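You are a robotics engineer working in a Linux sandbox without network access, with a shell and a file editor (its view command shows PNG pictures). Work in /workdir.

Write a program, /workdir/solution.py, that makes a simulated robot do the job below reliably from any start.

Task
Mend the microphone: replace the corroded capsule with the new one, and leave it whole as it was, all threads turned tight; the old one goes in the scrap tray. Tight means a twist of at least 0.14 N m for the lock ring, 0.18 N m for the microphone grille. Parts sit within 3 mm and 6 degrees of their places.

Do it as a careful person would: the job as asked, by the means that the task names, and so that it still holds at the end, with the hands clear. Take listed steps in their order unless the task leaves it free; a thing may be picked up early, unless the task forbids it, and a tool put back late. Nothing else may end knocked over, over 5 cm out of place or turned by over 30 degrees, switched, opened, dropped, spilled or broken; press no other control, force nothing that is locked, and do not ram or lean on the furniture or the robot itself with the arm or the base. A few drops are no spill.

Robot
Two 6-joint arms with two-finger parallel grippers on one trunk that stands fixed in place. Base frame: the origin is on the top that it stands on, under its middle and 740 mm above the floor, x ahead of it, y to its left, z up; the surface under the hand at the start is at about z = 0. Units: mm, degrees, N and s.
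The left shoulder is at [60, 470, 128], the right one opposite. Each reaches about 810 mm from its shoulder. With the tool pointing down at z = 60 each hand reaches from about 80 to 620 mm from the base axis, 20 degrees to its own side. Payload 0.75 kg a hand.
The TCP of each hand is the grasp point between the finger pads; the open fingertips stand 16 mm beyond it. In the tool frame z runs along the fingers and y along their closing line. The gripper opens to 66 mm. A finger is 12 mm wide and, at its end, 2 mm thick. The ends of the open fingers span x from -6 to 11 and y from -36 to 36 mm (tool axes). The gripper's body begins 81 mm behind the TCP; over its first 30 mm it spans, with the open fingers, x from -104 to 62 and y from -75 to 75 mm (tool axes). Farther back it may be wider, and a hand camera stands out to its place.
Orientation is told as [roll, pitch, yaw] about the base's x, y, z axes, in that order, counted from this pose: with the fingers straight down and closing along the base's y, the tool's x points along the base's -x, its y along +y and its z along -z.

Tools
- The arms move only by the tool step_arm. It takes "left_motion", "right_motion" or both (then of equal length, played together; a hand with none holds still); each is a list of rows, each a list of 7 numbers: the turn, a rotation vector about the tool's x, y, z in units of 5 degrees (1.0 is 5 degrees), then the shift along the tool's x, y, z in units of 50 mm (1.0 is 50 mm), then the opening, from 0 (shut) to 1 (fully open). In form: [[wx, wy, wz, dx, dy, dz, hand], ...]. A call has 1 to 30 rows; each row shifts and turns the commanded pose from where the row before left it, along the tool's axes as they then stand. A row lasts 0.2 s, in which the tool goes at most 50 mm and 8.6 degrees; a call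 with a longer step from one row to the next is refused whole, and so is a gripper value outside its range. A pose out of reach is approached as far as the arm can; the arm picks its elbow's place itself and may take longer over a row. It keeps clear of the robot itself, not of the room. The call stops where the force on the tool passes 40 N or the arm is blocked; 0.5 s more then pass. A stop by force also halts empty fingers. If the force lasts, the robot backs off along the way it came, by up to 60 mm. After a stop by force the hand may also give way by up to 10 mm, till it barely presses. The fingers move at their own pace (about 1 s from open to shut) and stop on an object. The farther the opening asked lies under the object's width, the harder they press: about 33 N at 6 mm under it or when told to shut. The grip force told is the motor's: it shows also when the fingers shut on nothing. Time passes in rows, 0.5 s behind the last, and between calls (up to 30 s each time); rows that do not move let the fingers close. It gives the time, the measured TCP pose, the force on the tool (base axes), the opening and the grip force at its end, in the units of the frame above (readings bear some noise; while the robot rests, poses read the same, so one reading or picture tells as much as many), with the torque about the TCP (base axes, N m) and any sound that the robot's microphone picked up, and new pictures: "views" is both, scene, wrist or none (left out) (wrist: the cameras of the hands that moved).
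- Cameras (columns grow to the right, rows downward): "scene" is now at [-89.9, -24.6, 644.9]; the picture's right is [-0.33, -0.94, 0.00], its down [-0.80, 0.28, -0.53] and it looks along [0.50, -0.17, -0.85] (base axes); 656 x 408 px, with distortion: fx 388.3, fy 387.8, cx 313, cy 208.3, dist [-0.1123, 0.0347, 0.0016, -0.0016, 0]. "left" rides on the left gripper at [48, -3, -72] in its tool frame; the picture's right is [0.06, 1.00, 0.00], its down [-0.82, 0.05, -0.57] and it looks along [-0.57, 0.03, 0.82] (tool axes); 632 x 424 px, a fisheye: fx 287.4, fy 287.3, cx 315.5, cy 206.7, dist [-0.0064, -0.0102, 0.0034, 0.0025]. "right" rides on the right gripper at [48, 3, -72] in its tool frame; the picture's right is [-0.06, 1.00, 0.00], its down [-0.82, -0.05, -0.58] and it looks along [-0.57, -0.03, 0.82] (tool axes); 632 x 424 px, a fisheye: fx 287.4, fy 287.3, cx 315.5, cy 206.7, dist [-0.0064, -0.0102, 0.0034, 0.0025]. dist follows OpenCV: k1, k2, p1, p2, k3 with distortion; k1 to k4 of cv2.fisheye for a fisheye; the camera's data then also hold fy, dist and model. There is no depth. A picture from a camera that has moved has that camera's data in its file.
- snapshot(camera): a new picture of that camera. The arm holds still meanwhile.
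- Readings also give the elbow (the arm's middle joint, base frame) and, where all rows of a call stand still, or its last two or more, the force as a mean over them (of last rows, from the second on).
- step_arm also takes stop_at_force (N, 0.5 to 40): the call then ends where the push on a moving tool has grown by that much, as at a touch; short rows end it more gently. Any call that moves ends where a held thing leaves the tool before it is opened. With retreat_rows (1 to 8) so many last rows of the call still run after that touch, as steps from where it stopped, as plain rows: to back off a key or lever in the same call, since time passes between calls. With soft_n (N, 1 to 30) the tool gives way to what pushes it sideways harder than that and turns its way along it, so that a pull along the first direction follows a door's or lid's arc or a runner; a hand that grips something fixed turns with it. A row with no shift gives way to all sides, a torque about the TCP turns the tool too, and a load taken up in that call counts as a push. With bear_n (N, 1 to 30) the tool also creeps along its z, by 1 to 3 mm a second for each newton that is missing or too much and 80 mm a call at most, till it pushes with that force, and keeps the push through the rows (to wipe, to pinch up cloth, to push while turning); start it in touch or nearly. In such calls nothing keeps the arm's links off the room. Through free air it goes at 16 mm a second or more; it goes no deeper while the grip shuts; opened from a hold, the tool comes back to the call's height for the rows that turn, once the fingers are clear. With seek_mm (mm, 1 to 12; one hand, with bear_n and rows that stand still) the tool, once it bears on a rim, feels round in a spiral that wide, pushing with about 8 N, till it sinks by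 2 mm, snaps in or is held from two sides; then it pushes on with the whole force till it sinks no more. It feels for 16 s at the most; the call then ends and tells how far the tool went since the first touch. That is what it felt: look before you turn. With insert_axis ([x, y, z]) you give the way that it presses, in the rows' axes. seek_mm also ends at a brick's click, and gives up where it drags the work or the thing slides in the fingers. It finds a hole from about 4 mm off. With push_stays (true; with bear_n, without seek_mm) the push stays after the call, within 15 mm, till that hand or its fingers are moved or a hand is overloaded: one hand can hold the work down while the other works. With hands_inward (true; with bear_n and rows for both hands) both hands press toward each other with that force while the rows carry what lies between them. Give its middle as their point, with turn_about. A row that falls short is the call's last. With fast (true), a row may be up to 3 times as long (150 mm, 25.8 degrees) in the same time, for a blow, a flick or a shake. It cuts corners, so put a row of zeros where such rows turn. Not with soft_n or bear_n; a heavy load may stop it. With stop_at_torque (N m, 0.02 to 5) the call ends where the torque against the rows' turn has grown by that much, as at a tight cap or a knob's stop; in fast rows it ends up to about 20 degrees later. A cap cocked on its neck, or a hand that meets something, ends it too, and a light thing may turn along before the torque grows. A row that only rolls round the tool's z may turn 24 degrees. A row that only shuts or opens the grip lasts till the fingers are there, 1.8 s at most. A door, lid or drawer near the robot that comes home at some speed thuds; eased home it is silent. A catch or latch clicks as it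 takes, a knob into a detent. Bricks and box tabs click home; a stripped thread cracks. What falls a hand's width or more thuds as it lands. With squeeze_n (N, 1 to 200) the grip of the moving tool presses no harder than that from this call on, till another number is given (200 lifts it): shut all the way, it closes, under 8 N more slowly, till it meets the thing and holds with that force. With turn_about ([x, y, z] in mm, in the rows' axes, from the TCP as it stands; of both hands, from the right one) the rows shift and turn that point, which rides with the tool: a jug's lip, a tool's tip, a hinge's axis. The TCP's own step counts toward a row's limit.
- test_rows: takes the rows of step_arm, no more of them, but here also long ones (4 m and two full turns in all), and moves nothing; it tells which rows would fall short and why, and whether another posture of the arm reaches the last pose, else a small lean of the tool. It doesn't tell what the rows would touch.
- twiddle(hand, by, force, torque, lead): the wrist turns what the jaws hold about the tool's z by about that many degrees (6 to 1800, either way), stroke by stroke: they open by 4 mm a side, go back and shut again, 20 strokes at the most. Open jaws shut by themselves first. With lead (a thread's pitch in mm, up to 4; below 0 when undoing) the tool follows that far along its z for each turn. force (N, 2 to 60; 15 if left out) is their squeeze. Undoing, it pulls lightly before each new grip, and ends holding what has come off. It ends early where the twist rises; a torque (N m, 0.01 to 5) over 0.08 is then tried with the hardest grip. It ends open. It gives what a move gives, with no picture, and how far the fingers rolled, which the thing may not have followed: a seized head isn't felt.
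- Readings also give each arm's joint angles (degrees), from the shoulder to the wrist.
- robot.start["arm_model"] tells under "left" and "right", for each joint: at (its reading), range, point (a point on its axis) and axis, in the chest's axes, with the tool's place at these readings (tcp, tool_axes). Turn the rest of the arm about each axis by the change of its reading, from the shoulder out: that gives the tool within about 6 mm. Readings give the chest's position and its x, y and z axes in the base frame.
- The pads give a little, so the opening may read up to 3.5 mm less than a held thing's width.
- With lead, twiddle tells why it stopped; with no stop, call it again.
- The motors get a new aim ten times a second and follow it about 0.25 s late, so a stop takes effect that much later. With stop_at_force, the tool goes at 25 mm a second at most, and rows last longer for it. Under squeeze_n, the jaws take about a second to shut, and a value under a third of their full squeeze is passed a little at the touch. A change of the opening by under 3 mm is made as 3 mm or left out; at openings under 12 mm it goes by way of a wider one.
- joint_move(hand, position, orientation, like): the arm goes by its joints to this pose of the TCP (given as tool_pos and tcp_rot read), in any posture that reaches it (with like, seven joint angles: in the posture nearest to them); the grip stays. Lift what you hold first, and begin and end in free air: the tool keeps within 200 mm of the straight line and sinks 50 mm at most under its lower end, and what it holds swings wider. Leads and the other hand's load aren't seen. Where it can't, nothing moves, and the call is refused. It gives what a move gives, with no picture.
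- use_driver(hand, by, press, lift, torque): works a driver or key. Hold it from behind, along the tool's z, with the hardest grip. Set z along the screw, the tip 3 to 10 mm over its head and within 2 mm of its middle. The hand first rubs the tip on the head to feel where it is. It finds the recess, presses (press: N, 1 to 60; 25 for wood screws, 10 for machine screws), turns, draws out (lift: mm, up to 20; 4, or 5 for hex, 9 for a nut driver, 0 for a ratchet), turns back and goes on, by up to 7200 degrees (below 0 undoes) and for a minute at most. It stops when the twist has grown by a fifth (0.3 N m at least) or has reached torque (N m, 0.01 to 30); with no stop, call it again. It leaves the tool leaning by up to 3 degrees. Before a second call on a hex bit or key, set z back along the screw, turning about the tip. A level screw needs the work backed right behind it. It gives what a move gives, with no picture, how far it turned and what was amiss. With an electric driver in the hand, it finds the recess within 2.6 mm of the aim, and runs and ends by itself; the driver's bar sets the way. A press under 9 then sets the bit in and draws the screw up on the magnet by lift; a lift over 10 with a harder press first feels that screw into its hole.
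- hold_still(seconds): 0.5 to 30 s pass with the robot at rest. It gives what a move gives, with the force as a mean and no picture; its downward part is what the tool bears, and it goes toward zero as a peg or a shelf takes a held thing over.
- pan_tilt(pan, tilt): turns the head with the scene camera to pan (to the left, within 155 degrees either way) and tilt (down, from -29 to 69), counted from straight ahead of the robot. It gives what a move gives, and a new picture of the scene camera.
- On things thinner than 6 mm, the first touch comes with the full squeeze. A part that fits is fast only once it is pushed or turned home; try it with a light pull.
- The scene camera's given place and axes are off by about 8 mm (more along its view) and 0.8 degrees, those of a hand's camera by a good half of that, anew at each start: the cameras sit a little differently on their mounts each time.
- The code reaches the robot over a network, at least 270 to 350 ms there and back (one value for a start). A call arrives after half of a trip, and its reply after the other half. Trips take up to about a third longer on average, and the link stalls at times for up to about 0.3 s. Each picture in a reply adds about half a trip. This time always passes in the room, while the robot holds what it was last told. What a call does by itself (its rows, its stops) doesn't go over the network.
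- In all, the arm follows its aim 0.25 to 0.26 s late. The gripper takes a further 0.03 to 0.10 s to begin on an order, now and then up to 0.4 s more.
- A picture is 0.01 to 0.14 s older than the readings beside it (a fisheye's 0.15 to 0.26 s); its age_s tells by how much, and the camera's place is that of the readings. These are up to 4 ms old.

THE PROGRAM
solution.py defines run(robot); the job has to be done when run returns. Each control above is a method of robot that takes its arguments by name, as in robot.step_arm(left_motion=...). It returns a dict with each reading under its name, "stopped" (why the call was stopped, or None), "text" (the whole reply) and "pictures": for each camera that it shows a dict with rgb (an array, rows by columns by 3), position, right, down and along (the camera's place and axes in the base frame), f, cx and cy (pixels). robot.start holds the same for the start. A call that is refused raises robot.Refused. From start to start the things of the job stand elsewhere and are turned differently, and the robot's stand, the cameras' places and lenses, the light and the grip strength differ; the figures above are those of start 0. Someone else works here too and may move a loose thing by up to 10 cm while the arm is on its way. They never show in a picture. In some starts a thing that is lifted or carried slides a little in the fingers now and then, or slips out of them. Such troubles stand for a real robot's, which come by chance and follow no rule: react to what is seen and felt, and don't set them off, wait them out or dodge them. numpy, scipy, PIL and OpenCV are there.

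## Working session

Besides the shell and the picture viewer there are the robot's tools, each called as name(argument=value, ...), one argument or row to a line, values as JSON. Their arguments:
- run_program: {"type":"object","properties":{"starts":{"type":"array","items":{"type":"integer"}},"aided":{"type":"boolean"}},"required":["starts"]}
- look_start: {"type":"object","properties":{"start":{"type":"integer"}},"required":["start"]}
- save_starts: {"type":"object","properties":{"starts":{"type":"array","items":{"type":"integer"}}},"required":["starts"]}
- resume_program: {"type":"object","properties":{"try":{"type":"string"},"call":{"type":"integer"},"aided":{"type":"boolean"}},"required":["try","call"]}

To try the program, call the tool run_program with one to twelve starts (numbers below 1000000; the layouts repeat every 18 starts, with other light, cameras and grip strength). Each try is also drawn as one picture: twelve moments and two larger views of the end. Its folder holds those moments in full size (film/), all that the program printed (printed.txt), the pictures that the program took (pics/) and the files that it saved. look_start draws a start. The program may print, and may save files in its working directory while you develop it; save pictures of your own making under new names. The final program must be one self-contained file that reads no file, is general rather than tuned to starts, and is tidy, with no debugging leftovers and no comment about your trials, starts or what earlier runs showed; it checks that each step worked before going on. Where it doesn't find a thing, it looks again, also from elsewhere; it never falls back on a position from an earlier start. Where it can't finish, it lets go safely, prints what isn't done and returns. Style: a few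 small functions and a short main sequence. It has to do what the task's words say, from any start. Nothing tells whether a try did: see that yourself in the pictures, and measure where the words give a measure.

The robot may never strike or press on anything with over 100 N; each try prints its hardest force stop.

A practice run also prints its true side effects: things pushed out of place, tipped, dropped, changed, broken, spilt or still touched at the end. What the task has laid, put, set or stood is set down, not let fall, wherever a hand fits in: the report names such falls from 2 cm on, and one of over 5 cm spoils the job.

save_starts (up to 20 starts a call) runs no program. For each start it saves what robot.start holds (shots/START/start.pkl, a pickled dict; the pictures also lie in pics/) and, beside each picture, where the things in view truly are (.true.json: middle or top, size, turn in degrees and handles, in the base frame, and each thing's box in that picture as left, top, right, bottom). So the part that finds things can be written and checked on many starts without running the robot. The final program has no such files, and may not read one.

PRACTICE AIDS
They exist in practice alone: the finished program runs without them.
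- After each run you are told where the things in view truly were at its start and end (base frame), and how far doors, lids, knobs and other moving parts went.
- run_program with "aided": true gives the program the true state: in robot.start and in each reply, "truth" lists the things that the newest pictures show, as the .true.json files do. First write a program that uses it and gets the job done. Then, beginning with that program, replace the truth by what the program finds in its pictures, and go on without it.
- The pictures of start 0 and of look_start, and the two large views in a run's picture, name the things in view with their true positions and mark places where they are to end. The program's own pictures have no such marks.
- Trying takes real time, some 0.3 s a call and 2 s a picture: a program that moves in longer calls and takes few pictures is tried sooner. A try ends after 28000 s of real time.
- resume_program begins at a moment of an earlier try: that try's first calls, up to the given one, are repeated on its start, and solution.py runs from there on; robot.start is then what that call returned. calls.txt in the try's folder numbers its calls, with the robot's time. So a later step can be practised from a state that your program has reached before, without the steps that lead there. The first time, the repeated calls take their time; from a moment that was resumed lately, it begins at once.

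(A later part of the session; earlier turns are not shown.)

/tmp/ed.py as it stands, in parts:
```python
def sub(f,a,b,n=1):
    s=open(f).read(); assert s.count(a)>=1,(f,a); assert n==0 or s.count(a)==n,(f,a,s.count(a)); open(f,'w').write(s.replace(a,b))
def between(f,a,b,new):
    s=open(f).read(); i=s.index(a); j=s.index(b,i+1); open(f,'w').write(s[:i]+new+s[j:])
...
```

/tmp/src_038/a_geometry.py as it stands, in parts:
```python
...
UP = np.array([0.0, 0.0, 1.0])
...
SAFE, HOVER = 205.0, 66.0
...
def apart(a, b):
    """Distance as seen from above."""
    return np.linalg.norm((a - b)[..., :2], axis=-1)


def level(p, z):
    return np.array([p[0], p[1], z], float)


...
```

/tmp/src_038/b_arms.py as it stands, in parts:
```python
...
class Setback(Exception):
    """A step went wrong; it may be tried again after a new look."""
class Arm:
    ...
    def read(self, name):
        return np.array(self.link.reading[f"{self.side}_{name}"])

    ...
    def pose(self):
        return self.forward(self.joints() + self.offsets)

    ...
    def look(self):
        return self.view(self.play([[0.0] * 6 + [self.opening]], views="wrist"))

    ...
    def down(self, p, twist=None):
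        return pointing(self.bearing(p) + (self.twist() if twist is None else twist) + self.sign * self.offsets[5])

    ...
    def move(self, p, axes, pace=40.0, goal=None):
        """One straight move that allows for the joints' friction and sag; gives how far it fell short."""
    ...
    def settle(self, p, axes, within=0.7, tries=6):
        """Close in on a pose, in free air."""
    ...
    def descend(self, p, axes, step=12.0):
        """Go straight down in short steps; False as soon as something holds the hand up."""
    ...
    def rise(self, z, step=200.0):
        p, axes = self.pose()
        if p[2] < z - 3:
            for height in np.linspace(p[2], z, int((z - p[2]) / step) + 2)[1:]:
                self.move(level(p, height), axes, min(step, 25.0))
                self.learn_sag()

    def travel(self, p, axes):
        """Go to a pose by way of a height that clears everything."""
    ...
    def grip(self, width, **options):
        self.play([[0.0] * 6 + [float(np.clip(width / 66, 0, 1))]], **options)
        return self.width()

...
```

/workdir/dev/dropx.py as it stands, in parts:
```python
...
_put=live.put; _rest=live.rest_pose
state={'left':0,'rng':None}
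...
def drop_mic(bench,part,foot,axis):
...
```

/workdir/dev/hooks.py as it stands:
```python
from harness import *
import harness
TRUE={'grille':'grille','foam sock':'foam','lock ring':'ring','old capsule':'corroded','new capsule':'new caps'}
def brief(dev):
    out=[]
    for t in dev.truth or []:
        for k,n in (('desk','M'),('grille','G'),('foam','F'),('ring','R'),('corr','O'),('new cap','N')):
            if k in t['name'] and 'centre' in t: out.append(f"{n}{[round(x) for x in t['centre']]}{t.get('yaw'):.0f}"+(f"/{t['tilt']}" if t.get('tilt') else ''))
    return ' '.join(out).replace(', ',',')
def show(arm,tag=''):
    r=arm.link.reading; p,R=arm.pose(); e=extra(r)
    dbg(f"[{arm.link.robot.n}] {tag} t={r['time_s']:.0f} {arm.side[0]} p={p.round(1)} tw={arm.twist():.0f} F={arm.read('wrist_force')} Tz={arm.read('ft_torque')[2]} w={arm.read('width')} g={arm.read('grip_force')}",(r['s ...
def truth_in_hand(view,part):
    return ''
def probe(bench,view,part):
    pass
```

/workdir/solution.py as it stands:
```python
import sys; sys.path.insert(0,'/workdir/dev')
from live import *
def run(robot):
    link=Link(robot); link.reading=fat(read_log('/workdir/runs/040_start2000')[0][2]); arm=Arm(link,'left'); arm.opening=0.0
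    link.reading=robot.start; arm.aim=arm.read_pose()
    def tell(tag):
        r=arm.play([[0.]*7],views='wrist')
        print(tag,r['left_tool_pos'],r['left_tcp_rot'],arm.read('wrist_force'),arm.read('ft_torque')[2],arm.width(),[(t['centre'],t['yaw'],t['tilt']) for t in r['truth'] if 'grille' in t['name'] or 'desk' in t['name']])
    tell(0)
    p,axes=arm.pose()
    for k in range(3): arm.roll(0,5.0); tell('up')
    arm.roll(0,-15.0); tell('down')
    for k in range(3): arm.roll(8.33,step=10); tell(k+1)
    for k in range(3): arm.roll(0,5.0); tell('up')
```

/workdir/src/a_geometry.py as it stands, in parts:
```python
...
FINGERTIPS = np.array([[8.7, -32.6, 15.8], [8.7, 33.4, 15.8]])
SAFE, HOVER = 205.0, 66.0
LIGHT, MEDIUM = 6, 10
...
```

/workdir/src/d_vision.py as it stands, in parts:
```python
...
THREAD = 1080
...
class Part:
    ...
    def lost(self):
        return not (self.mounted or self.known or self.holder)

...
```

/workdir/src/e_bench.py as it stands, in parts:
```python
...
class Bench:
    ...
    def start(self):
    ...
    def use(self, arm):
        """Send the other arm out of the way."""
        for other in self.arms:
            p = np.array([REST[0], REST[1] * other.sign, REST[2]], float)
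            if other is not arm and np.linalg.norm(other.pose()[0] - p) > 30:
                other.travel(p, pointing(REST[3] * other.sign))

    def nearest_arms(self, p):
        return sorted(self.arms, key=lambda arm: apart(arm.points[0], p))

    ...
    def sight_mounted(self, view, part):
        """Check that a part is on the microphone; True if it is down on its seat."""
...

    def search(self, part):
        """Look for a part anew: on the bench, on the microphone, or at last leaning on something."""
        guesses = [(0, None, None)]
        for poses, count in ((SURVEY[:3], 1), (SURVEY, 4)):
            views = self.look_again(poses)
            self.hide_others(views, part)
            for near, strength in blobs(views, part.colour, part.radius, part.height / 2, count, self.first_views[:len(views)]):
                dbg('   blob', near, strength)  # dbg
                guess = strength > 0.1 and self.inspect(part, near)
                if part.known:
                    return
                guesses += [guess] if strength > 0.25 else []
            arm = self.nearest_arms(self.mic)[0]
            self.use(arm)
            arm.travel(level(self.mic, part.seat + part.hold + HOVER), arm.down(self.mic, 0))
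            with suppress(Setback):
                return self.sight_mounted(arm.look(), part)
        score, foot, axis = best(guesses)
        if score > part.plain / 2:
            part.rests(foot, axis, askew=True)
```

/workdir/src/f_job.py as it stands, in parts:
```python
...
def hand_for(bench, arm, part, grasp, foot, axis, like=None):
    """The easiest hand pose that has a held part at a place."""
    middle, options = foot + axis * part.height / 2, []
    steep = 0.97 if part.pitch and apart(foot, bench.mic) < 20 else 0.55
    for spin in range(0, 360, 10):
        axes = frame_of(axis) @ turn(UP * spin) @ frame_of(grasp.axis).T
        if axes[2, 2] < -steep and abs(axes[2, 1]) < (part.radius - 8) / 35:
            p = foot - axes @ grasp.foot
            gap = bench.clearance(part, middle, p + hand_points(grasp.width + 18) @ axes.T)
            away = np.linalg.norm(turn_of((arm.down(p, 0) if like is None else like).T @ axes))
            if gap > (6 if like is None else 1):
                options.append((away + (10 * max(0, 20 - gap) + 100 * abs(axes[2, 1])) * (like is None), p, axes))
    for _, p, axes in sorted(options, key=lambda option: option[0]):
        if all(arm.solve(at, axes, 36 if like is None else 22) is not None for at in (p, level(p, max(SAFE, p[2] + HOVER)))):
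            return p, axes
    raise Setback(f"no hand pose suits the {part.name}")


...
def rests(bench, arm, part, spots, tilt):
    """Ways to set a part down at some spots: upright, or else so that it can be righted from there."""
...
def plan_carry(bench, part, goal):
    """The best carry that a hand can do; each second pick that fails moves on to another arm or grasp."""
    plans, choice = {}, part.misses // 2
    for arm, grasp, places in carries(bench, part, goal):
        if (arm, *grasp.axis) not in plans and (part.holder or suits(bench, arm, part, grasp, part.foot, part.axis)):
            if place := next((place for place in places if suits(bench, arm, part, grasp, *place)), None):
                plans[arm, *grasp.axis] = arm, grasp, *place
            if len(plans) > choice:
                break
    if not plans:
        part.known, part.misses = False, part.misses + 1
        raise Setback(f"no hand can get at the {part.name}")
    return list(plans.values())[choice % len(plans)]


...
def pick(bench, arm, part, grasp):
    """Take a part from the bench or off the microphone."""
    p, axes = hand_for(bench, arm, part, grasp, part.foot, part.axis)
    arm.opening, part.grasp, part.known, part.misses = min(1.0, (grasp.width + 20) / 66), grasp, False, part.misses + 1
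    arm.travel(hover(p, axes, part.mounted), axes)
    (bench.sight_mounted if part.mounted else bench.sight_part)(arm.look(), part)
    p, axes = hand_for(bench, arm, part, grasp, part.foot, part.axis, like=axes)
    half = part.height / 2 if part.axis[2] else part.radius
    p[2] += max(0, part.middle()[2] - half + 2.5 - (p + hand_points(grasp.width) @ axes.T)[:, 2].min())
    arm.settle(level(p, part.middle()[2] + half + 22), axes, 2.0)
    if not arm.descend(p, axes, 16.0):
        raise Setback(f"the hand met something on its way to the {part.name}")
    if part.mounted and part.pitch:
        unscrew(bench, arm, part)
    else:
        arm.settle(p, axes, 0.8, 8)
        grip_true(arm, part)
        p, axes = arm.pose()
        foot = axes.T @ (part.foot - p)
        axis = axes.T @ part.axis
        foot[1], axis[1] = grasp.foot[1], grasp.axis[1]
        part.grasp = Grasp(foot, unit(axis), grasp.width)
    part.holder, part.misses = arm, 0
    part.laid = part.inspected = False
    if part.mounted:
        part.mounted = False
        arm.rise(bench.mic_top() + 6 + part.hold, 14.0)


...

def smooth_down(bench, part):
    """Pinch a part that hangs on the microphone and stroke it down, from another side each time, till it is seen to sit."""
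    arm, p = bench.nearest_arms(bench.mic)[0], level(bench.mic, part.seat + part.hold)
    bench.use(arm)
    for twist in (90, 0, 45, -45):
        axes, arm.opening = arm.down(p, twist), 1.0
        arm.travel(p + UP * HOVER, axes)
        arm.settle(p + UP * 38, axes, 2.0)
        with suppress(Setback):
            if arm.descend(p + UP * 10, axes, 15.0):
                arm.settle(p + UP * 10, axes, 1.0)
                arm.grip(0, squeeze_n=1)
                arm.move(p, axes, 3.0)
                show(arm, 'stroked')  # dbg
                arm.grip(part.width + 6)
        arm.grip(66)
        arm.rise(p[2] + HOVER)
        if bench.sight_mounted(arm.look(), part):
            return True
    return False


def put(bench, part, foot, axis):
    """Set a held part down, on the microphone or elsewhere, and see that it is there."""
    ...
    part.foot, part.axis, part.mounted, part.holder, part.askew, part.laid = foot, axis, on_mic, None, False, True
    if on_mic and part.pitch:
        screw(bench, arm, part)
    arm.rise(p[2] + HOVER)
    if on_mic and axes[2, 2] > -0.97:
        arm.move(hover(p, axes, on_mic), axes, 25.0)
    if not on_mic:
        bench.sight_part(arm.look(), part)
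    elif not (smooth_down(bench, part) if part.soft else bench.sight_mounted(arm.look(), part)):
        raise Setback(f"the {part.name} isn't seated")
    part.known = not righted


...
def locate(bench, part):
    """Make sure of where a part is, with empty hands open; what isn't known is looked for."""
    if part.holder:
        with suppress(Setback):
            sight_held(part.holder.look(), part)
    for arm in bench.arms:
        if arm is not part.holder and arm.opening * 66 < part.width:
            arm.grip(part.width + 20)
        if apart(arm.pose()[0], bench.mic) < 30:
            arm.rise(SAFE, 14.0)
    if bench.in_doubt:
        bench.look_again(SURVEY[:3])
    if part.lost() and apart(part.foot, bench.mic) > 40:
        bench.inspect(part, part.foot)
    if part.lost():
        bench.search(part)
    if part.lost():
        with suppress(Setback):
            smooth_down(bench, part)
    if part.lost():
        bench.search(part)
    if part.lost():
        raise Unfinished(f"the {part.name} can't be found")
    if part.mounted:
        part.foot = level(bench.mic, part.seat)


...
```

```bash
cd /workdir && cat src/d_vision.py; cat dev/dropx.py; cat dev/live.py
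```

```text
# ---------------------------------------------------------------- finding things

WOOD, MAT, GREY, BRASS, ORANGE, RED, DARK, UNSEEN = range(8)
TINTS = np.array([(0, 0), (-0.41, -0.17), (-0.19, -0.33), (0.02, 0.7), (0.37, 0.26), (0.62, -0.27)], np.float32)
BENCH = level_grid(-80, 420, -460, 460, 0, 4.0)
BODY = [(np.array([x, y * side, 0.0]), radius, top) for side in (-1, 1) for x, y, radius, top in
        ((0, 0, 46, 110), (0, 0, 28, 900), (60, 470, 107, 18), (60, 470, 66, 230), (-80, 470, 70, 80))]
MAST = [(48, 0), (48, 40)]
FOOT = [([(62, 2), (62, 10)], GREY)]
THREAD = 1080


def colours(view):
    """Each pixel's colour class, judged against the bench's wood."""
    if not hasattr(view, "classes"):
        gaps = tint_gaps(view, TINTS)
        view.classes, light = (gaps[..., 0] ** 2 + gaps[..., 1] ** 2).argmin(0).astype(np.uint8), gaps[0, ..., 2]
        view.classes[(view.classes == GREY) & (light < -0.9) | (view.classes < GREY) & (light < -1.45)] = DARK
    return view.classes


def colours_at(view, points):
    uv = view.pixels(points).astype(np.float32)
    return cv2.remap(colours(view), uv[..., 0], uv[..., 1], cv2.INTER_NEAREST, borderValue=UNSEEN)


def share(views, colour, z):
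    """For each cell of the bench at a height, the share of the views that show a colour there."""
    seen = np.array([colours_at(view, BENCH + UP * z) for view in views])
    return ((seen == colour).sum(0) / ((seen < DARK).sum(0) + 0.1 * len(views))).astype(np.float32)


def disc_mean(image, radius):
    size = 2 * round(radius / 4) + 1
    disc = cv2.getStructuringElement(cv2.MORPH_ELLIPSE, (size, size)).astype(np.float32)
    return cv2.filter2D(image, -1, disc / disc.sum())


def blobs(views, colour, radius, z, count=1, earlier=None):
    """The places where a patch of a colour and size stands out most, and didn't in earlier views, with how well it does."""
    image = share(views, colour, z)
    if earlier:
        image = np.maximum(image - 0.8 * share(earlier, colour, z), 0)
    score = 2 * disc_mean(image, radius) - disc_mean(image, 1.4 * radius + 4) - disc_mean(image, 2 * radius + 4)
    score[np.min([apart(BENCH, at) - size for at, size, _ in BODY], axis=0) < 0] = -9
    score[BENCH[..., 0] > BENCH[-1, 0, 0] - radius / 2] = -9
    found = []
    for _ in range(count):
        cell = np.unravel_index(score.argmax(), score.shape)
        found.append((BENCH[cell].copy(), score[cell]))
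        score[apart(BENCH, BENCH[cell]) < 2 * radius] = -9
    return found


def frame_of(axis):
    side = unit(np.cross(axis, UP if abs(axis[2]) < 0.7 else [1.0, 0, 0]))
    return np.c_[side, np.cross(axis, side), axis]


def circle(radius, z, count):
    angles = np.linspace(0, 2 * np.pi, count, endpoint=False)
    return np.c_[radius * np.cos(angles), radius * np.sin(angles), np.full(count, z)]


def skin_of(profile):
    """Patches of a round thing's surface: their places, normals as long as their areas, and colours."""
    places, normals, paints = [], [], []
    for (r0, z0, _), (r1, z1, colour) in zip([(0, 0, None)] + profile, profile):
        count = int(np.hypot(r1 - r0, z1 - z0) / 4) + 1 if colour is not None else 0
        for t in (np.arange(count) + 0.5) / count:
            radius = r0 + t * (r1 - r0)
            places.append(circle(radius, z0 + t * (z1 - z0), 20))
            normals.append(circle(z1 - z0, r0 - r1, 20) * radius / count)
            paints += [colour] * 20
    return np.vstack(places), np.vstack(normals), np.array(paints)


def likeness(views, skin, feet, axis):
    """How well the colours in the views agree with a thing at each of some places, 1 at best."""
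    places, normals, paints = skin
    axes, total, area = frame_of(axis), 0.0, 0.0
    for view in views:
        weight = normals @ axes.T @ unit(view.place - feet[0])
        front = weight > 0
        seen = colours_at(view, feet[:, None] + places[front] @ axes.T)
        agree = np.where(seen == paints[front], 1.0, np.where(seen < DARK, -0.3, 0.0))
        total, area = total + agree @ weight[front], area + np.linalg.norm(normals, axis=1).sum() / 4
    return total / area


def best(entries):
    return max(entries, key=lambda entry: entry[0])


def best_pose(views, part, poses, reach, step):
    """Of some (middle, axis) poses, each shifted about on a grid, the one where a part stands out most."""
    shifts, tried = level_grid(-reach, reach + 0.1, -reach, reach + 0.1, 0, step).reshape(-1, 3), []
    aura = [(r + 3, z + 3 * np.sign(z - part.height / 2)) for r, z, _ in part.profile]
    for middle, axis in poses:
        feet, axes = middle + shifts - axis * part.height / 2, frame_of(axis)
        around = [colours_at(view, feet[:, None] + outline(view, aura, middle - axis * part.height / 2, axes)[0][::3] @ axes.T) for view in views]
        score = likeness(views, part.skin, feet, axis) - (np.hstack(around) == part.colour).mean(1)
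        tried.append((score.max(), middle + shifts[score.argmax()], axis))
    return best(tried)


def measure(views, part, middle, axis, reach):
    """Place a part in a known attitude by its colours, then by its edges: how well both agree, foot and axis."""
    headings = (0,) if round(axis[2]) else (0, -10, 10)
    score, middle, axis = best_pose(views, part, [(middle, turn(UP * angle) @ axis) for angle in headings], reach, reach / 9)
    ways = np.eye(6)[[0, 1] + [2] * (len(views) > 1) + [5] * (len(headings) > 1)]
    rough = middle - axis * part.height / 2
    quality, foot, fine = fit_round(views, part.marks(axis), rough, axis, ways, (6, 5, 3, 2))
    return (score + quality, foot, fine) if np.linalg.norm(foot - rough) < 15 else (score, rough, axis)


def rest_pose(views, part, near, floors):
    """How a part rests near a place, on one of some floors: standing, on its head, or lying either way round."""
    found = []
    for axes, rise in (([UP], part.height / 2), ([-UP], part.height / 2), (circle(1, 0, 12), part.radius - 1)):
        _, middle, axis = best_pose(views, part, [(level(near, floor + rise), axis) for axis in axes for floor in floors], 24, 3)
        found += [measure(views, part, middle, turn(UP * angle) @ axis, 6) for angle in ((0,) if axis[2] else (0, 90, 180, 270))]
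    dbg('   rest', part.name, ' '.join(f'{s:.2f}' for s, *_ in found))  # dbg
    return best(found)


def outline(view, shape, foot, axes):
    """A round thing's outline: points in the thing's own axes, their pixels and outward normals."""
    skin = np.vstack([circle(r, z, 90) for r, z, *_ in shape])
    pixels = view.pixels(foot + skin @ axes.T)
    ring = cv2.convexHull(pixels.astype(np.float32), returnPoints=False).ravel()
    ring = np.r_[ring, ring[0]]
    way = np.r_[0, np.cumsum(np.linalg.norm(np.diff(pixels[ring], axis=0), axis=1))]
    stations = np.linspace(0, way[-1], 120, endpoint=False)
    points = np.array([np.interp(stations, way, skin[ring, k]) for k in range(3)]).T
    pixels = view.pixels(foot + points @ axes.T)
    ahead = np.roll(pixels, -1, 0) - np.roll(pixels, 1, 0) + 1e-9
    return points, pixels, unit(ahead[:, ::-1] * [1, -1])


def hide(view, colour, shape, foot, axis=UP):
    """Rule out a colour where it belongs to a known thing."""
    pixels = view.pixels(foot + np.vstack([circle(r + 3, z, 40) for r, z, *_ in shape]) @ frame_of(axis).T)
    pixels, mask = pixels[pixels[:, 0] > -999].astype(np.int32), np.zeros_like(colours(view))
    if len(pixels):
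        view.classes[(cv2.fillConvexPoly(mask, cv2.convexHull(pixels), 1) > 0) & (view.classes == colour)] = UNSEEN


def edge_offsets(view, colour, pixels, normals, reach):
    """How far along each normal the edge of a colour (or any edge) lies, and whether one shows there."""
    steps = np.arange(-reach - 3, reach + 3.1, 0.5)
    uv = (pixels[:, None] + steps[:, None] * normals[:, None]).astype(np.float32)
    rgb, inside = (cv2.remap(x.astype(np.float32), uv[..., 0], uv[..., 1], cv2.INTER_LINEAR)
                   for x in (view.rgb, np.isin(colours(view), [GREY, DARK] if colour == GREY else colour)))
    slope = np.linalg.norm(rgb[:, 8:-4] - rgb[:, 4:-8], axis=2)
    change = 1 if colour is None else np.clip(inside[:, :-12] - inside[:, 12:], 0, 1)
    score = slope * change * ((uv > 0) & (uv < view.rgb.shape[1::-1])).all((1, 2))[:, None]
    best = score.argmax(1)
    weight = np.clip(slope - 0.6 * slope[np.arange(len(best)), best][:, None], 0, None)
    weight = weight * (abs(np.arange(slope.shape[1]) - best[:, None]) <= 3)
    return weight @ steps[6:-6] / (weight.sum(1) + 1e-9), score.max(1) > 12


def fit_round(views, marks, foot, axis=UP, ways=np.eye(6)[:2], reaches=(10, 5, 3, 2)):
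    """Shift and tip a round thing in some ways till its marks, each a shape and a colour, meet the edges seen."""
    axes = frame_of(axis)

    def moved(x):
        step = x @ ways
        return foot + step[:3], turn(step[3:]) @ axes

    for reach in reaches:
        edges = []
        for view, (shape, colour) in product(views, marks):
            points, pixels, normals = outline(view, shape, foot, axes)
            offsets, found = edge_offsets(view, colour, pixels, normals, reach)
            edges.append((view, points[found], (pixels + normals * offsets[:, None])[found], normals[found]))

        def misses(x):
            at, facing = moved(x)
            gaps = [((view.pixels(at + points @ facing.T) - seen) * normals).sum(1) for view, points, seen, normals in edges]
            return np.concatenate(gaps + [0.05 * x])

        fit = least_squares(misses, np.zeros(len(ways)), loss="cauchy", f_scale=reach / 4)
        foot, axes = moved(fit.x)
    return (abs(fit.fun[:-len(ways)]) < 1).sum() / (120 * len(edges)), foot, axes[:, 2]


@dataclass(eq=False)
class Part:
    """A round part: how it looks, how it is held, where it belongs and where it is."""
    name: str
    colour: int
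    profile: list           # radius, height and colour, from its foot to its top
    edges: dict             # shapes and colours to measure it by: standing (1), lying (0), on its head (-1); else its outline
    alike: float            # least likeness and least share of edges at which it counts as seen on the microphone
    crisp: float
    plain: float            # least sum of the two at which it counts as seen elsewhere
    hold: float             # height of the TCP over its foot
    width: float            # what the jaws read on it
    squeeze: float
    seat: float             # height of its foot in the microphone
    leeway: float           # from this far above its seat it slides home by itself
    soft: bool = False
    pitch: float = 0.0
    twist: float = 0.0
    flat: int = 0           # angle between the flats round its side

    def __post_init__(self):
        self.skin = skin_of(self.profile)
        self.radius, self.height = max(r for r, *_ in self.profile), self.profile[-1][1]
        self.foot, self.axis, self.mounted, self.known = None, UP, True, False
        self.holder, self.grasp, self.misses, self.wound = None, None, 0, THREAD
        self.askew = self.laid = self.inspected = False

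    def rests(self, foot, axis, askew=False):
        self.foot, self.axis, self.askew, self.mounted = foot, axis, askew, False
        self.known = self.inspected = True

    def lost(self):
        return not (self.mounted or self.known or self.holder)

    def marks(self, axis=UP):
        return self.edges.get(round(axis[2]), [(self.profile, self.colour)])

    def give(self):
        """How much less than its width the jaws may read on it."""
        return 9 if self.soft else 4.5

    def middle(self):
        return self.foot + self.axis * self.height / 2


def rims(*circles):
    return [([rim], None) for rim in circles]


def capsule(name, colour):
    profile = [(7, 0, DARK), (7, 11, DARK), (13, 11, colour), (13, 14, colour), (11, 36, colour), (9, 36.5, colour), (0, 36.5, GREY)]
    edges = {1: [([(9, 36.5)], GREY)], 0: [([(11, 11), (11, 36)], colour)], -1: rims((7, 0), (13, 11))}
    return Part(name, colour, profile, edges, alike=0.1, crisp=0.4, plain=0.54, hold=37, width=20.8, squeeze=20, seat=109, leeway=6)


def make_parts():
    dome = [(22, 0, DARK)] + [(r, z, GREY) for r, z in [(25.5, 0), (26.3, 12), (26.3, 45), (24.4, 58), (20, 64), (9, 67), (0, 68)]]
    sock = [(r, z, ORANGE) for r, z in [(18.1, 0), (18.1, 21.5), (14.1, 29.5), (0, 29.5)]]
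    band = [(14, 0, None), (19, 0, GREY), (19, 15, GREY), (11.8, 15, GREY)]
    return (Part("grille", GREY, dome, {-1: rims((25.5, 0), (22, 0))},
                 alike=0.35, crisp=0.2, plain=0.75, hold=34, width=49.7, squeeze=20, seat=100, leeway=15, pitch=1.5, twist=0.18, flat=30),
            Part("foam sock", ORANGE, sock, {-1: rims((11.5, 0))},
                 alike=0.5, crisp=0.4, plain=0.9, hold=25, width=33, squeeze=1, seat=126, leeway=10, soft=True),
            Part("lock ring", GREY, band, {1: rims((18.7, 15), (11.8, 15)), -1: rims((18.7, 0), (13.8, 0))},
                 alike=0.75, crisp=0.48, plain=0.88, hold=19, width=35.2, squeeze=25, seat=111.5, leeway=19, pitch=1.0, twist=0.14, flat=45),
            capsule("old capsule", ORANGE), capsule("new capsule", BRASS))


import sys; sys.path.insert(0,'/workdir/dev')
import live
from live import *
_put=live.put; _rest=live.rest_pose
state={'left':0,'rng':None}
def drop(bench,part,foot,axis):
    arm,rng=part.holder,state['rng']; p,axes=hand_for(bench,arm,part,part.grasp,foot,axis)
    wide=min(1,(part.grasp.width+12)/66); z=arm.pose()[0][2]
    if z<120 and rng.random()<0.3: arm.rise(rng.uniform(z+30,SAFE)); rows=[[0.]*6+[wide]]
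    else:
        arm.rise(SAFE); over=level(p,max(p[2],SAFE)); rows=arm.rows_to(arm.solve(over,axes)+arm.sag); k=rng.integers(len(rows))
        rows=rows[:k+3]
        for r in rows[k:]: r[6]=wide
    arm.play(rows); arm.grip(wide*66); arm.aim=arm.read_pose(); arm.grip(0); dbg('DROP',part.name,arm.pose()[0])
    raise Setback('injected')
def put(bench,part,foot,axis):
    if state['left']>0 and axis[2]>0.9 and not state.get('just'):
        state['left']-=1; return drop(bench,part,foot,axis)
    return _put(bench,part,foot,axis)
def rest_pose(views,part,near,floors):
    out=_rest(views,part,near,floors); t=[t for t in views[-1].truth or [] if TRUE[part.name] in t['name'] and 'centre' in t]
    d=views[-1].arm.link.robot
    dbg('REST',part.name,d.n,len(views),'near',near[:2],'est',round(out[0],2),out[1]+out[2]*part.height/2,out[2],'true',(t[0]['centre'],t[0]['tilt']) if t else None)
    return out
live.put=put; live.rest_pose=rest_pose
def experiment(robot,count):
    bench=Bench(robot); grille,foam,ring,old,new=bench.parts
    state['rng']=np.random.default_rng(int(robot.start['pictures']['left']['rgb'].sum())+SEED)
    bench.start(); res=[]
    for part in (grille,foam,ring,new):
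        for k in range(count):
            state['left']=1; goal=[None]
            def where():
                if goal[0] is None: goal[0]=next(bench.free_spots(bench.nearest_arms(bench.mic)[:1],part,bench.mic))
                return goal[0]
            try:
                bring(bench,part,where,lambda:state['left']==0 and not part.mounted and part.axis[2]>0.9 and goal[0] is not None and apart(part.foot,goal[0])<15); res.append(part.name[0]+'+')
            except (Unfinished,robot.Refused) as e:
                dbg('FAILED',part.name,e); res.append(part.name[0]+'-')
                for arm in bench.arms:
                    with suppress(Setback): arm.grip(66); arm.rise(SAFE)
                part.holder=None; break
    print(' '.join(res)); dbg('RESULT',' '.join(res)); withdraw(bench)
SEED=0
def install(count,seed=0):
    global SEED; SEED=seed
    live._run=lambda robot:experiment(robot,count)
    return live.run
def install_job(prob,seed=0):
    seen=set()
    def put2(bench,part,foot,axis):
        if state['rng'] is None: state['rng']=np.random.default_rng(int(bench.link.robot.start['pictures']['left']['rgb'].sum())+seed)
        key=part.name,bool(apart(foot,bench.mic)<20)
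        if key not in seen:
            seen.add(key)
            if state['rng'].random()<prob: return drop(bench,part,foot,axis)
        return _put(bench,part,foot,axis)
    live.put=put2
    return live.run
def drop_mic(bench,part,foot,axis):
    arm,rng=part.holder,state['rng']; wide=min(1,(part.grasp.width+12)/66)
    if apart(foot,bench.mic)<20:
        p,axes=hand_for(bench,arm,part,part.grasp,foot,axis); arm.travel(hover(p,axes,True),axes); p=p+UP*(bench.mic_top()+7-foot[2])
    else: p,axes=arm.pose()
    a=rng.uniform(0,6.28); r=rng.uniform(0,14)
    arm.move(level(p,rng.uniform(p[2],max(SAFE,p[2]+10)))+r*np.array([np.cos(a),np.sin(a),0]),axes,25.0)
    arm.grip(wide*66); arm.aim=arm.read_pose(); arm.grip(0); dbg('DROP',part.name,arm.pose()[0],'aside',round(r,1))
    raise Setback('injected')
def install_mic(prob,seed=0,bias=0.0):
    seen=set(); _lower=live.lower
    def put2(bench,part,foot,axis):
        if state['rng'] is None: state['rng']=np.random.default_rng(int(bench.link.robot.start['pictures']['left']['rgb'].sum())+seed)
        key=part.name,bool(apart(foot,bench.mic)<20)
        if key not in seen and (key[1] or apart(part.holder.pose()[0],bench.mic)<40):
            seen.add(key)
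            if state['rng'].random()<prob: return drop_mic(bench,part,foot,axis)
        return _put(bench,part,foot,axis)
    def lower(arm,p,axes,rise,within):
        a=state['rng'].uniform(0,6.28)
        if within<1 and bias: dbg('BIAS',round(np.degrees(a))); p=p+bias*np.array([np.cos(a),np.sin(a),0])
        return _lower(arm,p,axes,rise,within)
    live.put=put2; live.lower=lower
    return live.run
import glob,sys,os,time,traceback
sys.path.insert(0,'/workdir/dev')
from hooks import *
for _f in sorted(glob.glob('/workdir/src/[a-z]_*.py')): exec(compile(open(_f).read(),_f,'exec'))
_look=Arm.look
def _look2(self):
    v=_look(self); d=self.link.robot; v.truth=d.truth
    if d.truth: dbg(f'      [{d.n}] {os.path.basename(read_last(d))[:-4]}',brief(d))
    return v
def read_last(d): return d.files({'pictures':{c:0 for c in d.last['pictures']}}).popitem()[1] or ''
Arm.look=_look2
def truth_in_hand(view,part):
    t=[t for t in view.truth or [] if TRUE[part.name] in t['name'] and 'centre' in t]
    return ('true-tcp',np.array(t[0]['centre'])-view.tool[0],t[0].get('tilt')) if t else ''
def probe(bench,view,part):
    foot=level(bench.mic,part.seat); feet=foot+UP*np.arange(-6,25,1.0)[:,None]; s=likeness([view],part.skin,feet,UP)
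    q,f,_=fit_round(view,part.marks,foot,ways=np.eye(6)[2:3],reaches=(6,3,2)); q3,f3,_=fit_round(view,part.marks,foot,ways=np.eye(6)[:3],reaches=(6,3,2))
    dbg('   probe',part.name,'likeness',s[6].round(2),'best',s.max().round(2),'at',s.argmax()-6,'| z fit',round(q,2),(f-foot)[2].round(1),'| xyz',round(q3,2),f3-foot)
_run=run
def run(robot,replay=None,upto=0):
    t=time.time(); dev=Dev(robot,replay,upto)
    try: _run(dev)
    except Exception: dbg(traceback.format_exc()); print(traceback.format_exc()[-600:])
    dbg('END calls',dev.n,'sim',dev.last['time_s'],'cpu',round(time.process_time()))
```

```bash
cd /workdir && cat > /tmp/e1.py <<'EOF'
exec(open('/tmp/ed.py').read())
sub(J,"if gap > (6 if like is None else 1):","if gap > part.margin - (0 if like is None else 5):")
sub(J,"        part.known, part.misses = False, part.misses + 1\n        raise Setback(f\"no hand can get at","        part.known, part.misses, part.margin = False, part.misses + 1, max(part.margin - 4, -6)\n        raise Setback(f\"no hand can get at")
sub(J,"    part.holder, part.misses = arm, 0\n","    part.holder, part.misses, part.margin = arm, 0, MARGIN\n")
sub(V,"self.holder, self.grasp, self.misses, self.wound = None, None, 0, THREAD","self.holder, self.grasp, self.misses, self.margin, self.wound = None, None, 0, MARGIN, THREAD")
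sub(G,"SAFE, HOVER = 205.0, 66.0","SAFE, HOVER, MARGIN = 205.0, 66.0, 6.0")
between(J,"def smooth_down(bench, part):","def put(bench",'''def smooth_down(bench, arm, part):
    """Pinch a soft part that hangs on the microphone and stroke it down, from another side each time, till it is seen to sit."""
    p = level(bench.mic, part.seat + part.hold)
    for twist in (90, 0, 45, -45):
        axes, arm.opening = arm.down(p, twist), 1.0
        arm.travel(p + UP * HOVER, axes)
        arm.settle(p + UP * 38, axes, 2.0)
        with suppress(Setback):
            if arm.descend(p + UP * 10, axes, 15.0):
                arm.settle(p + UP * 10, axes, 1.0)
                arm.grip(0, squeeze_n=1)
                arm.move(p, axes, 3.0)
                show(arm, 'stroked')  # dbg
                arm.grip(part.width + 6)
        arm.grip(66)
        arm.rise(p[2] + HOVER)
        if bench.sight_mounted(arm.look(), part):
            return True
    return False


def press_down(bench, part):
    """Push with the fingertips, from another side each time, where a part may have caught askew on the microphone's top."""
    arm, p = bench.nearest_arms(bench.mic)[0], level(bench.mic, part.seat + part.height + 21)
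    bench.use(arm)
    for twist in (0, 90, 45, -45):
        axes, arm.opening = arm.down(p, twist), (part.width - 7) / 66
        arm.travel(p + UP * HOVER, axes)
        arm.settle(p + UP * 40, axes, 0.8)
        with suppress(Setback):
            arm.descend(p, axes, 5.0)
        show(arm, 'pressed')  # dbg
        arm.rise(p[2] + HOVER, 14.0)
        arm.grip(66)
        with suppress(Setback):
            return bench.sight_mounted(arm.look(), part)


''')
sub(J,"smooth_down(bench, part) if part.soft","smooth_down(bench, arm, part) if part.soft")
sub(J,'''    if part.lost():
        with suppress(Setback):
            smooth_down(bench, part)
    if part.lost():
        bench.search(part)
''','''    if part.lost():
        press_down(bench, part)
    if part.lost():
        bench.search(part, leaning=True)
''')
sub(B,'''    def search(self, part):
        """Look for a part anew: on the bench, on the microphone, or at last leaning on something."""''','''    def search(self, part, leaning=False):
        """Look for a part anew, on the bench and on the microphone; one that may be leaning on something is taken on less evidence."""''')
sub(B,"        if score > part.plain / 2:\n            part.rests(foot, axis, askew=True)","        if leaning and score > part.plain / 2:\n            part.rests(foot, axis, askew=True)")
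EOF
python /tmp/e1.py; cat /tmp/ed.py; grep -n "def smooth_down" -A3 src/f_job.py; grep -n "def put" src/f_job.py; grep -n "DROP\|SETBACK" runs/045_start2009/dbg.txt | head -20;  grep -n "DROP\|SETBACK" runs/045_start2006/dbg.txt | head
```

```text
def sub(f,a,b,n=1):
    s=open(f).read(); assert s.count(a)>=1,(f,a); assert n==0 or s.count(a)==n,(f,a,s.count(a)); open(f,'w').write(s.replace(a,b))
def between(f,a,b,new):
    s=open(f).read(); i=s.index(a); j=s.index(b,i+1); open(f,'w').write(s[:i]+new+s[j:])
G,A,C,V,B,J=['/workdir/src/'+x for x in ('a_geometry.py','b_arms.py','c_calibration.py','d_vision.py','e_bench.py','f_job.py')]
201:def smooth_down(bench, arm, part):
202-    """Pinch a soft part that hangs on the microphone and stroke it down, from another side each time, till it is seen to sit."""
203-    p = level(bench.mic, part.seat + part.hold)
204-    for twist in (90, 0, 45, -45):
239:def put(bench, part, foot, axis):
66:DROP lock ring [207.09   1.69 196.2 ] aside 4.1
67:SETBACK injected
66:DROP lock ring [296.38  -9.84 172.15] aside 5.5
67:SETBACK injected
85:SETBACK the old capsule isn't on the microphone
```

```bash
cd /workdir && cat dev/hooks.py; cat dev/stub.sh; cat dev/sumup.py
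```

```text
from harness import *
import harness
TRUE={'grille':'grille','foam sock':'foam','lock ring':'ring','old capsule':'corroded','new capsule':'new caps'}
def brief(dev):
    out=[]
    for t in dev.truth or []:
        for k,n in (('desk','M'),('grille','G'),('foam','F'),('ring','R'),('corr','O'),('new cap','N')):
            if k in t['name'] and 'centre' in t: out.append(f"{n}{[round(x) for x in t['centre']]}{t.get('yaw'):.0f}"+(f"/{t['tilt']}" if t.get('tilt') else ''))
    return ' '.join(out).replace(', ',',')
def show(arm,tag=''):
    r=arm.link.reading; p,R=arm.pose(); e=extra(r)
    dbg(f"[{arm.link.robot.n}] {tag} t={r['time_s']:.0f} {arm.side[0]} p={p.round(1)} tw={arm.twist():.0f} F={arm.read('wrist_force')} Tz={arm.read('ft_torque')[2]} w={arm.read('width')} g={arm.read('grip_force')}",(r['stopped'] or '')[:60],[x[:70] for x in e if 'commanded pose is now' not in x] or '')
def truth_in_hand(view,part):
    return ''
def probe(bench,view,part):
    pass
printf "import sys; sys.path.insert(0,'/workdir/dev')\nfrom live import run\n" > /workdir/solution.py
import sys,glob,re,ast,numpy as np
sys.path.insert(0,'/workdir/dev'); from harness import read_log
for run in sorted(glob.glob(f'/workdir/runs/{sys.argv[1]}_*'),key=lambda r:int(r.split('start')[1])):
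    L=open(run+'/dbg.txt').read().split('\n'); ev=[]
    for i,l in enumerate(L):
        if l.startswith('DROP'): ev.append('\n    DROP '+l.split()[1])
        elif l.startswith('SETBACK') and 'injected' not in l: ev.append('!'+('SLIP' if 'left the tool' in l else re.sub('the |grille|foam sock|lock ring|new capsule|old capsule','',l[8:60]).strip()[:26]))
        elif l.startswith('CARRY') and ev: m=re.match(r'CARRY (\w)\w+ (?:\w+ )?(l|r)\w+ (\S+)',l); ev.append(f'{m[1]}:{m[2]}{m[3]}')
    M=[[int(x) for x in m.groups()] for l in L for m in [re.search(r' M\[(-?\d+),(-?\d+),\d+\](-?\d+)',l)] if m]
    print(run.split('/')[-1],open(run+'/printed.txt').read().strip()[:70].replace('\n',' ').split(': the new capsule is in')[0],L[-2][4:],'drift',np.subtract(M[-1],M[0]) if M else '',' '.join(ev))
```

```bash
cd /workdir && sed -n 1,80p dev/harness.py; sed -n 60,72p runs/045_start2009/dbg.txt | cut -c1-200;  sed -n 62,70p runs/045_start2006/dbg.txt | cut -c1-200
```

```text
import os,glob,pickle,builtins,time
import numpy as np
from PIL import Image
np.set_printoptions(precision=2,suppress=True,linewidth=250)
def dbg(*a):
    with open('dbg.txt','a') as f: builtins.print(*a,file=f)
def slim(r,files):
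    d={k:v for k,v in r.items() if k!='pictures'}
    d['pictures']={c:{**{a:b for a,b in p.items() if a!='rgb'},'file':files.get(c)} for c,p in (r.get('pictures') or {}).items()}
    return d
def fat(r):
    d=dict(r); d['pictures']={c:{**p,'rgb':np.array(Image.open(p['file']).convert('RGB'))} for c,p in r['pictures'].items()}
    return d
def read_log(run):
    out=[]
    with open(run+'/log.pk','rb') as f:
        while True:
            try: out.append(pickle.load(f))
            except EOFError: return out
class Dev:
    """Logs every call; replays the first calls of an earlier try."""
    def __init__(s,robot,replay=None,upto=0):
        s.r=robot; s.Refused=robot.Refused if robot else Exception; s.n=0; s.old=read_log('/workdir/runs/'+replay)[:upto+1] if replay else []
        s.f=open('log.pk','wb')
        if s.old: s.start=fat(s.old[0][2]); s.put(s.old[0])
        else: s.start=robot.start; s.put(('start',{},slim(s.start,s.files(s.start))))
        s.last=s.start; s.truth=s.start.get('truth')
    def files(s,r):
        out={}
        for c,p in (r.get('pictures') or {}).items():
            fs=sorted(glob.glob(os.getcwd()+f'/pics/*_{c}.png'),key=lambda f:int(f.split('/')[-1].split('_')[0]))
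            out[c]=fs[-1] if fs else None
        return out
    def put(s,e): pickle.dump(e,s.f); s.f.flush()
    def __getattr__(s,n):
        def f(**k):
            if s.n+1<len(s.old):
                s.n+=1; e=s.old[s.n]
                if e[0]!=n: raise RuntimeError(f'replay mismatch at {s.n}: {e[0]} vs {n}')
                s.put(e)
                if 'refused' in e[2]: raise s.Refused(e[2]['refused'])
                r=fat(e[2])
            else:
                try: r=getattr(s.r,n)(**k)
                except s.Refused as x:
                    s.n+=1; s.put((n,k,{'refused':str(x),'pictures':{}})); dbg('REFUSED',s.n,n,x); raise
                s.n+=1; s.put((n,k,slim(r,s.files(r))))
            if 'left_tool_pos' in r: s.last=r
            if r.get('truth'): s.truth=r['truth']
            return r
        return f
def extra(r):
    return [l for l in r['text'].split('\n') if not l.startswith(('left_','right_','chest','head','time_s','left joints allow','right joints allow'))]
def show(arm,tag=''):
    r=arm.link.reading; p,R=arm.pose()
    dbg(f"[{arm.link.robot.n}] {tag} t={r['time_s']} p={p.round(1)} z={np.degrees(R[:2,2]).round(1)} yaw={np.degrees(np.arctan2(-R[1,0],-R[0,0])):.0f} F={arm.read('wrist_force')} T={arm.read('ft_torque')} w={arm.read('width')} g={arm.read('grip_force')}",r['stopped'] or '',extra(r) or '')
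def things(dev,*names):
    for t in dev.truth or []:
        if 'centre' in t and any(n in t['name'] for n in names or ('desk','grille','caps','ring','foam','wind')): dbg('    T',t['name'],t['centre'],t.get('size'),'yaw',t.get('yaw'),'tilt',t.get('tilt'))
def true_of(truth,name):
    return [t for t in truth if name in t['name'] and 'centre' in t][0]
   mic [209.33   6.53] moved [0.07 0.26] 0.65
[146] closed on lock ring t=271 l p=[209.7   6.3 135. ] tw=-149 F=[-2.1  4.2  0.2] Tz=-0.01 w=35.3 g=7.1  
[148] unscrewed t=277 l p=[209.8   6.2 134.8] tw=166 F=[-1.6  2.5  3.5] Tz=-0.03 w=35.3 g=7.4  
[149] closed on lock ring t=278 l p=[209.8   6.2 134.8] tw=166 F=[ 0.7 -0.7  6. ] Tz=0.02 w=35.0 g=22.5  
      [151] 182_left M[209,9,60]-80 N[195,172,29]-92 R[209,8,134]74 G[106,130,34]-27 O[209,9,127]-80
[151] pulled, foot at -1.6 t=281 l p=[209.4   6.  147. ] tw=166 F=[ 0.8 -0.9 -3.8] Tz=-0.01 w=35.0 g=21.4  
DROP lock ring [207.09   1.69 196.2 ] aside 4.1
SETBACK injected
[156] setback t=288 l p=[207.1   1.7 196.2] tw=166 F=[-1.7  9.2 -3.1] Tz=-0.02 w=0.0 g=6.4  
[156] setback t=288 r p=[ 234.8 -332.5  261.4] tw=31 F=[-0.5  0.5 -0.5] Tz=-0.02 w=66.0 g=0.1  
      [157] 188_left M[209,9,60]-80 N[195,172,29]-92 R[205,3,140]81/44 G[106,130,34]-27 O[209,8,127]-79
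fixtures [212.   8.   0.] 0.84924436 [ 244. -188.    0.] 0.8631167
   blob [ 208. -156.    0.] 0.2030631
[166] unscrewed t=295 r p=[291.   -8.5 134. ] tw=166 F=[2.  4.5 4.5] Tz=-0.02 w=35.3 g=5.6  
[167] closed on lock ring t=296 r p=[290.9  -8.5 134. ] tw=166 F=[4.7 6.3 6.5] Tz=0.0 w=35.0 g=21.2  
      [169] 202_right M[288,-9,60]-115 N[132,38,18]-101 F[132,-164,15]-94 R[287,-8,139]73 G[154,-65,34]-55 O[287,-9,127]-114
[169] pulled, foot at -1.3 t=299 r p=[290.7  -8.4 151.3] tw=166 F=[0.6 1.4 0.6] Tz=-0.02 w=35.0 g=21.9  
DROP lock ring [296.38  -9.84 172.15] aside 5.5
SETBACK injected
[174] setback t=307 l p=[228.7 330.3 260.1] tw=-30 F=[ 0.3  0.7 -0.3] Tz=-0.01 w=66.0 g=0.0 stopped in row 1 (right hand): the held thing left the tool; 
[174] setback t=307 r p=[296.4  -9.8 172.1] tw=167 F=[-2.  -4.4 -1.8] Tz=-0.05 w=0.0 g=21.8 stopped in row 1 (right hand): the held thing left the tool; 
      [175] 208_right M[288,-9,60]-115 N[132,38,18]-101 R[289,-10,138]64/28 G[154,-65,34]-55 O[288,-9,127]-114
```

```bash
cd /workdir && cat >> dev/dropx.py <<'EOF'
def install_part(names,count,seed=0,lo=3,hi=8):
    seen={}
    def put2(bench,part,foot,axis):
        if state['rng'] is None: state['rng']=np.random.default_rng(int(bench.link.robot.start['pictures']['left']['rgb'].sum())+seed)
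        key=part.name,bool(apart(foot,bench.mic)<20)
        if part.name in names and seen.get(key,0)<count and (key[1] or apart(part.holder.pose()[0],bench.mic)<40):
            seen[key]=seen.get(key,0)+1; state['range']=lo,hi
            return drop_mic(bench,part,foot,axis)
        return _put(bench,part,foot,axis)
    live.put=put2
    return live.run
EOF
sed -i "s/r=rng.uniform(0,14)/r=rng.uniform(*state.get('range',(0,14)))/" dev/dropx.py
printf "import sys; sys.path.insert(0,'/workdir/dev')\nimport dropx\nrun=dropx.install_part(['lock ring'],2,1)\n" > solution.py; python -c "
import sys; sys.path.insert(0,'/workdir/dev')
import dropx"
```

```text
(no output)
```

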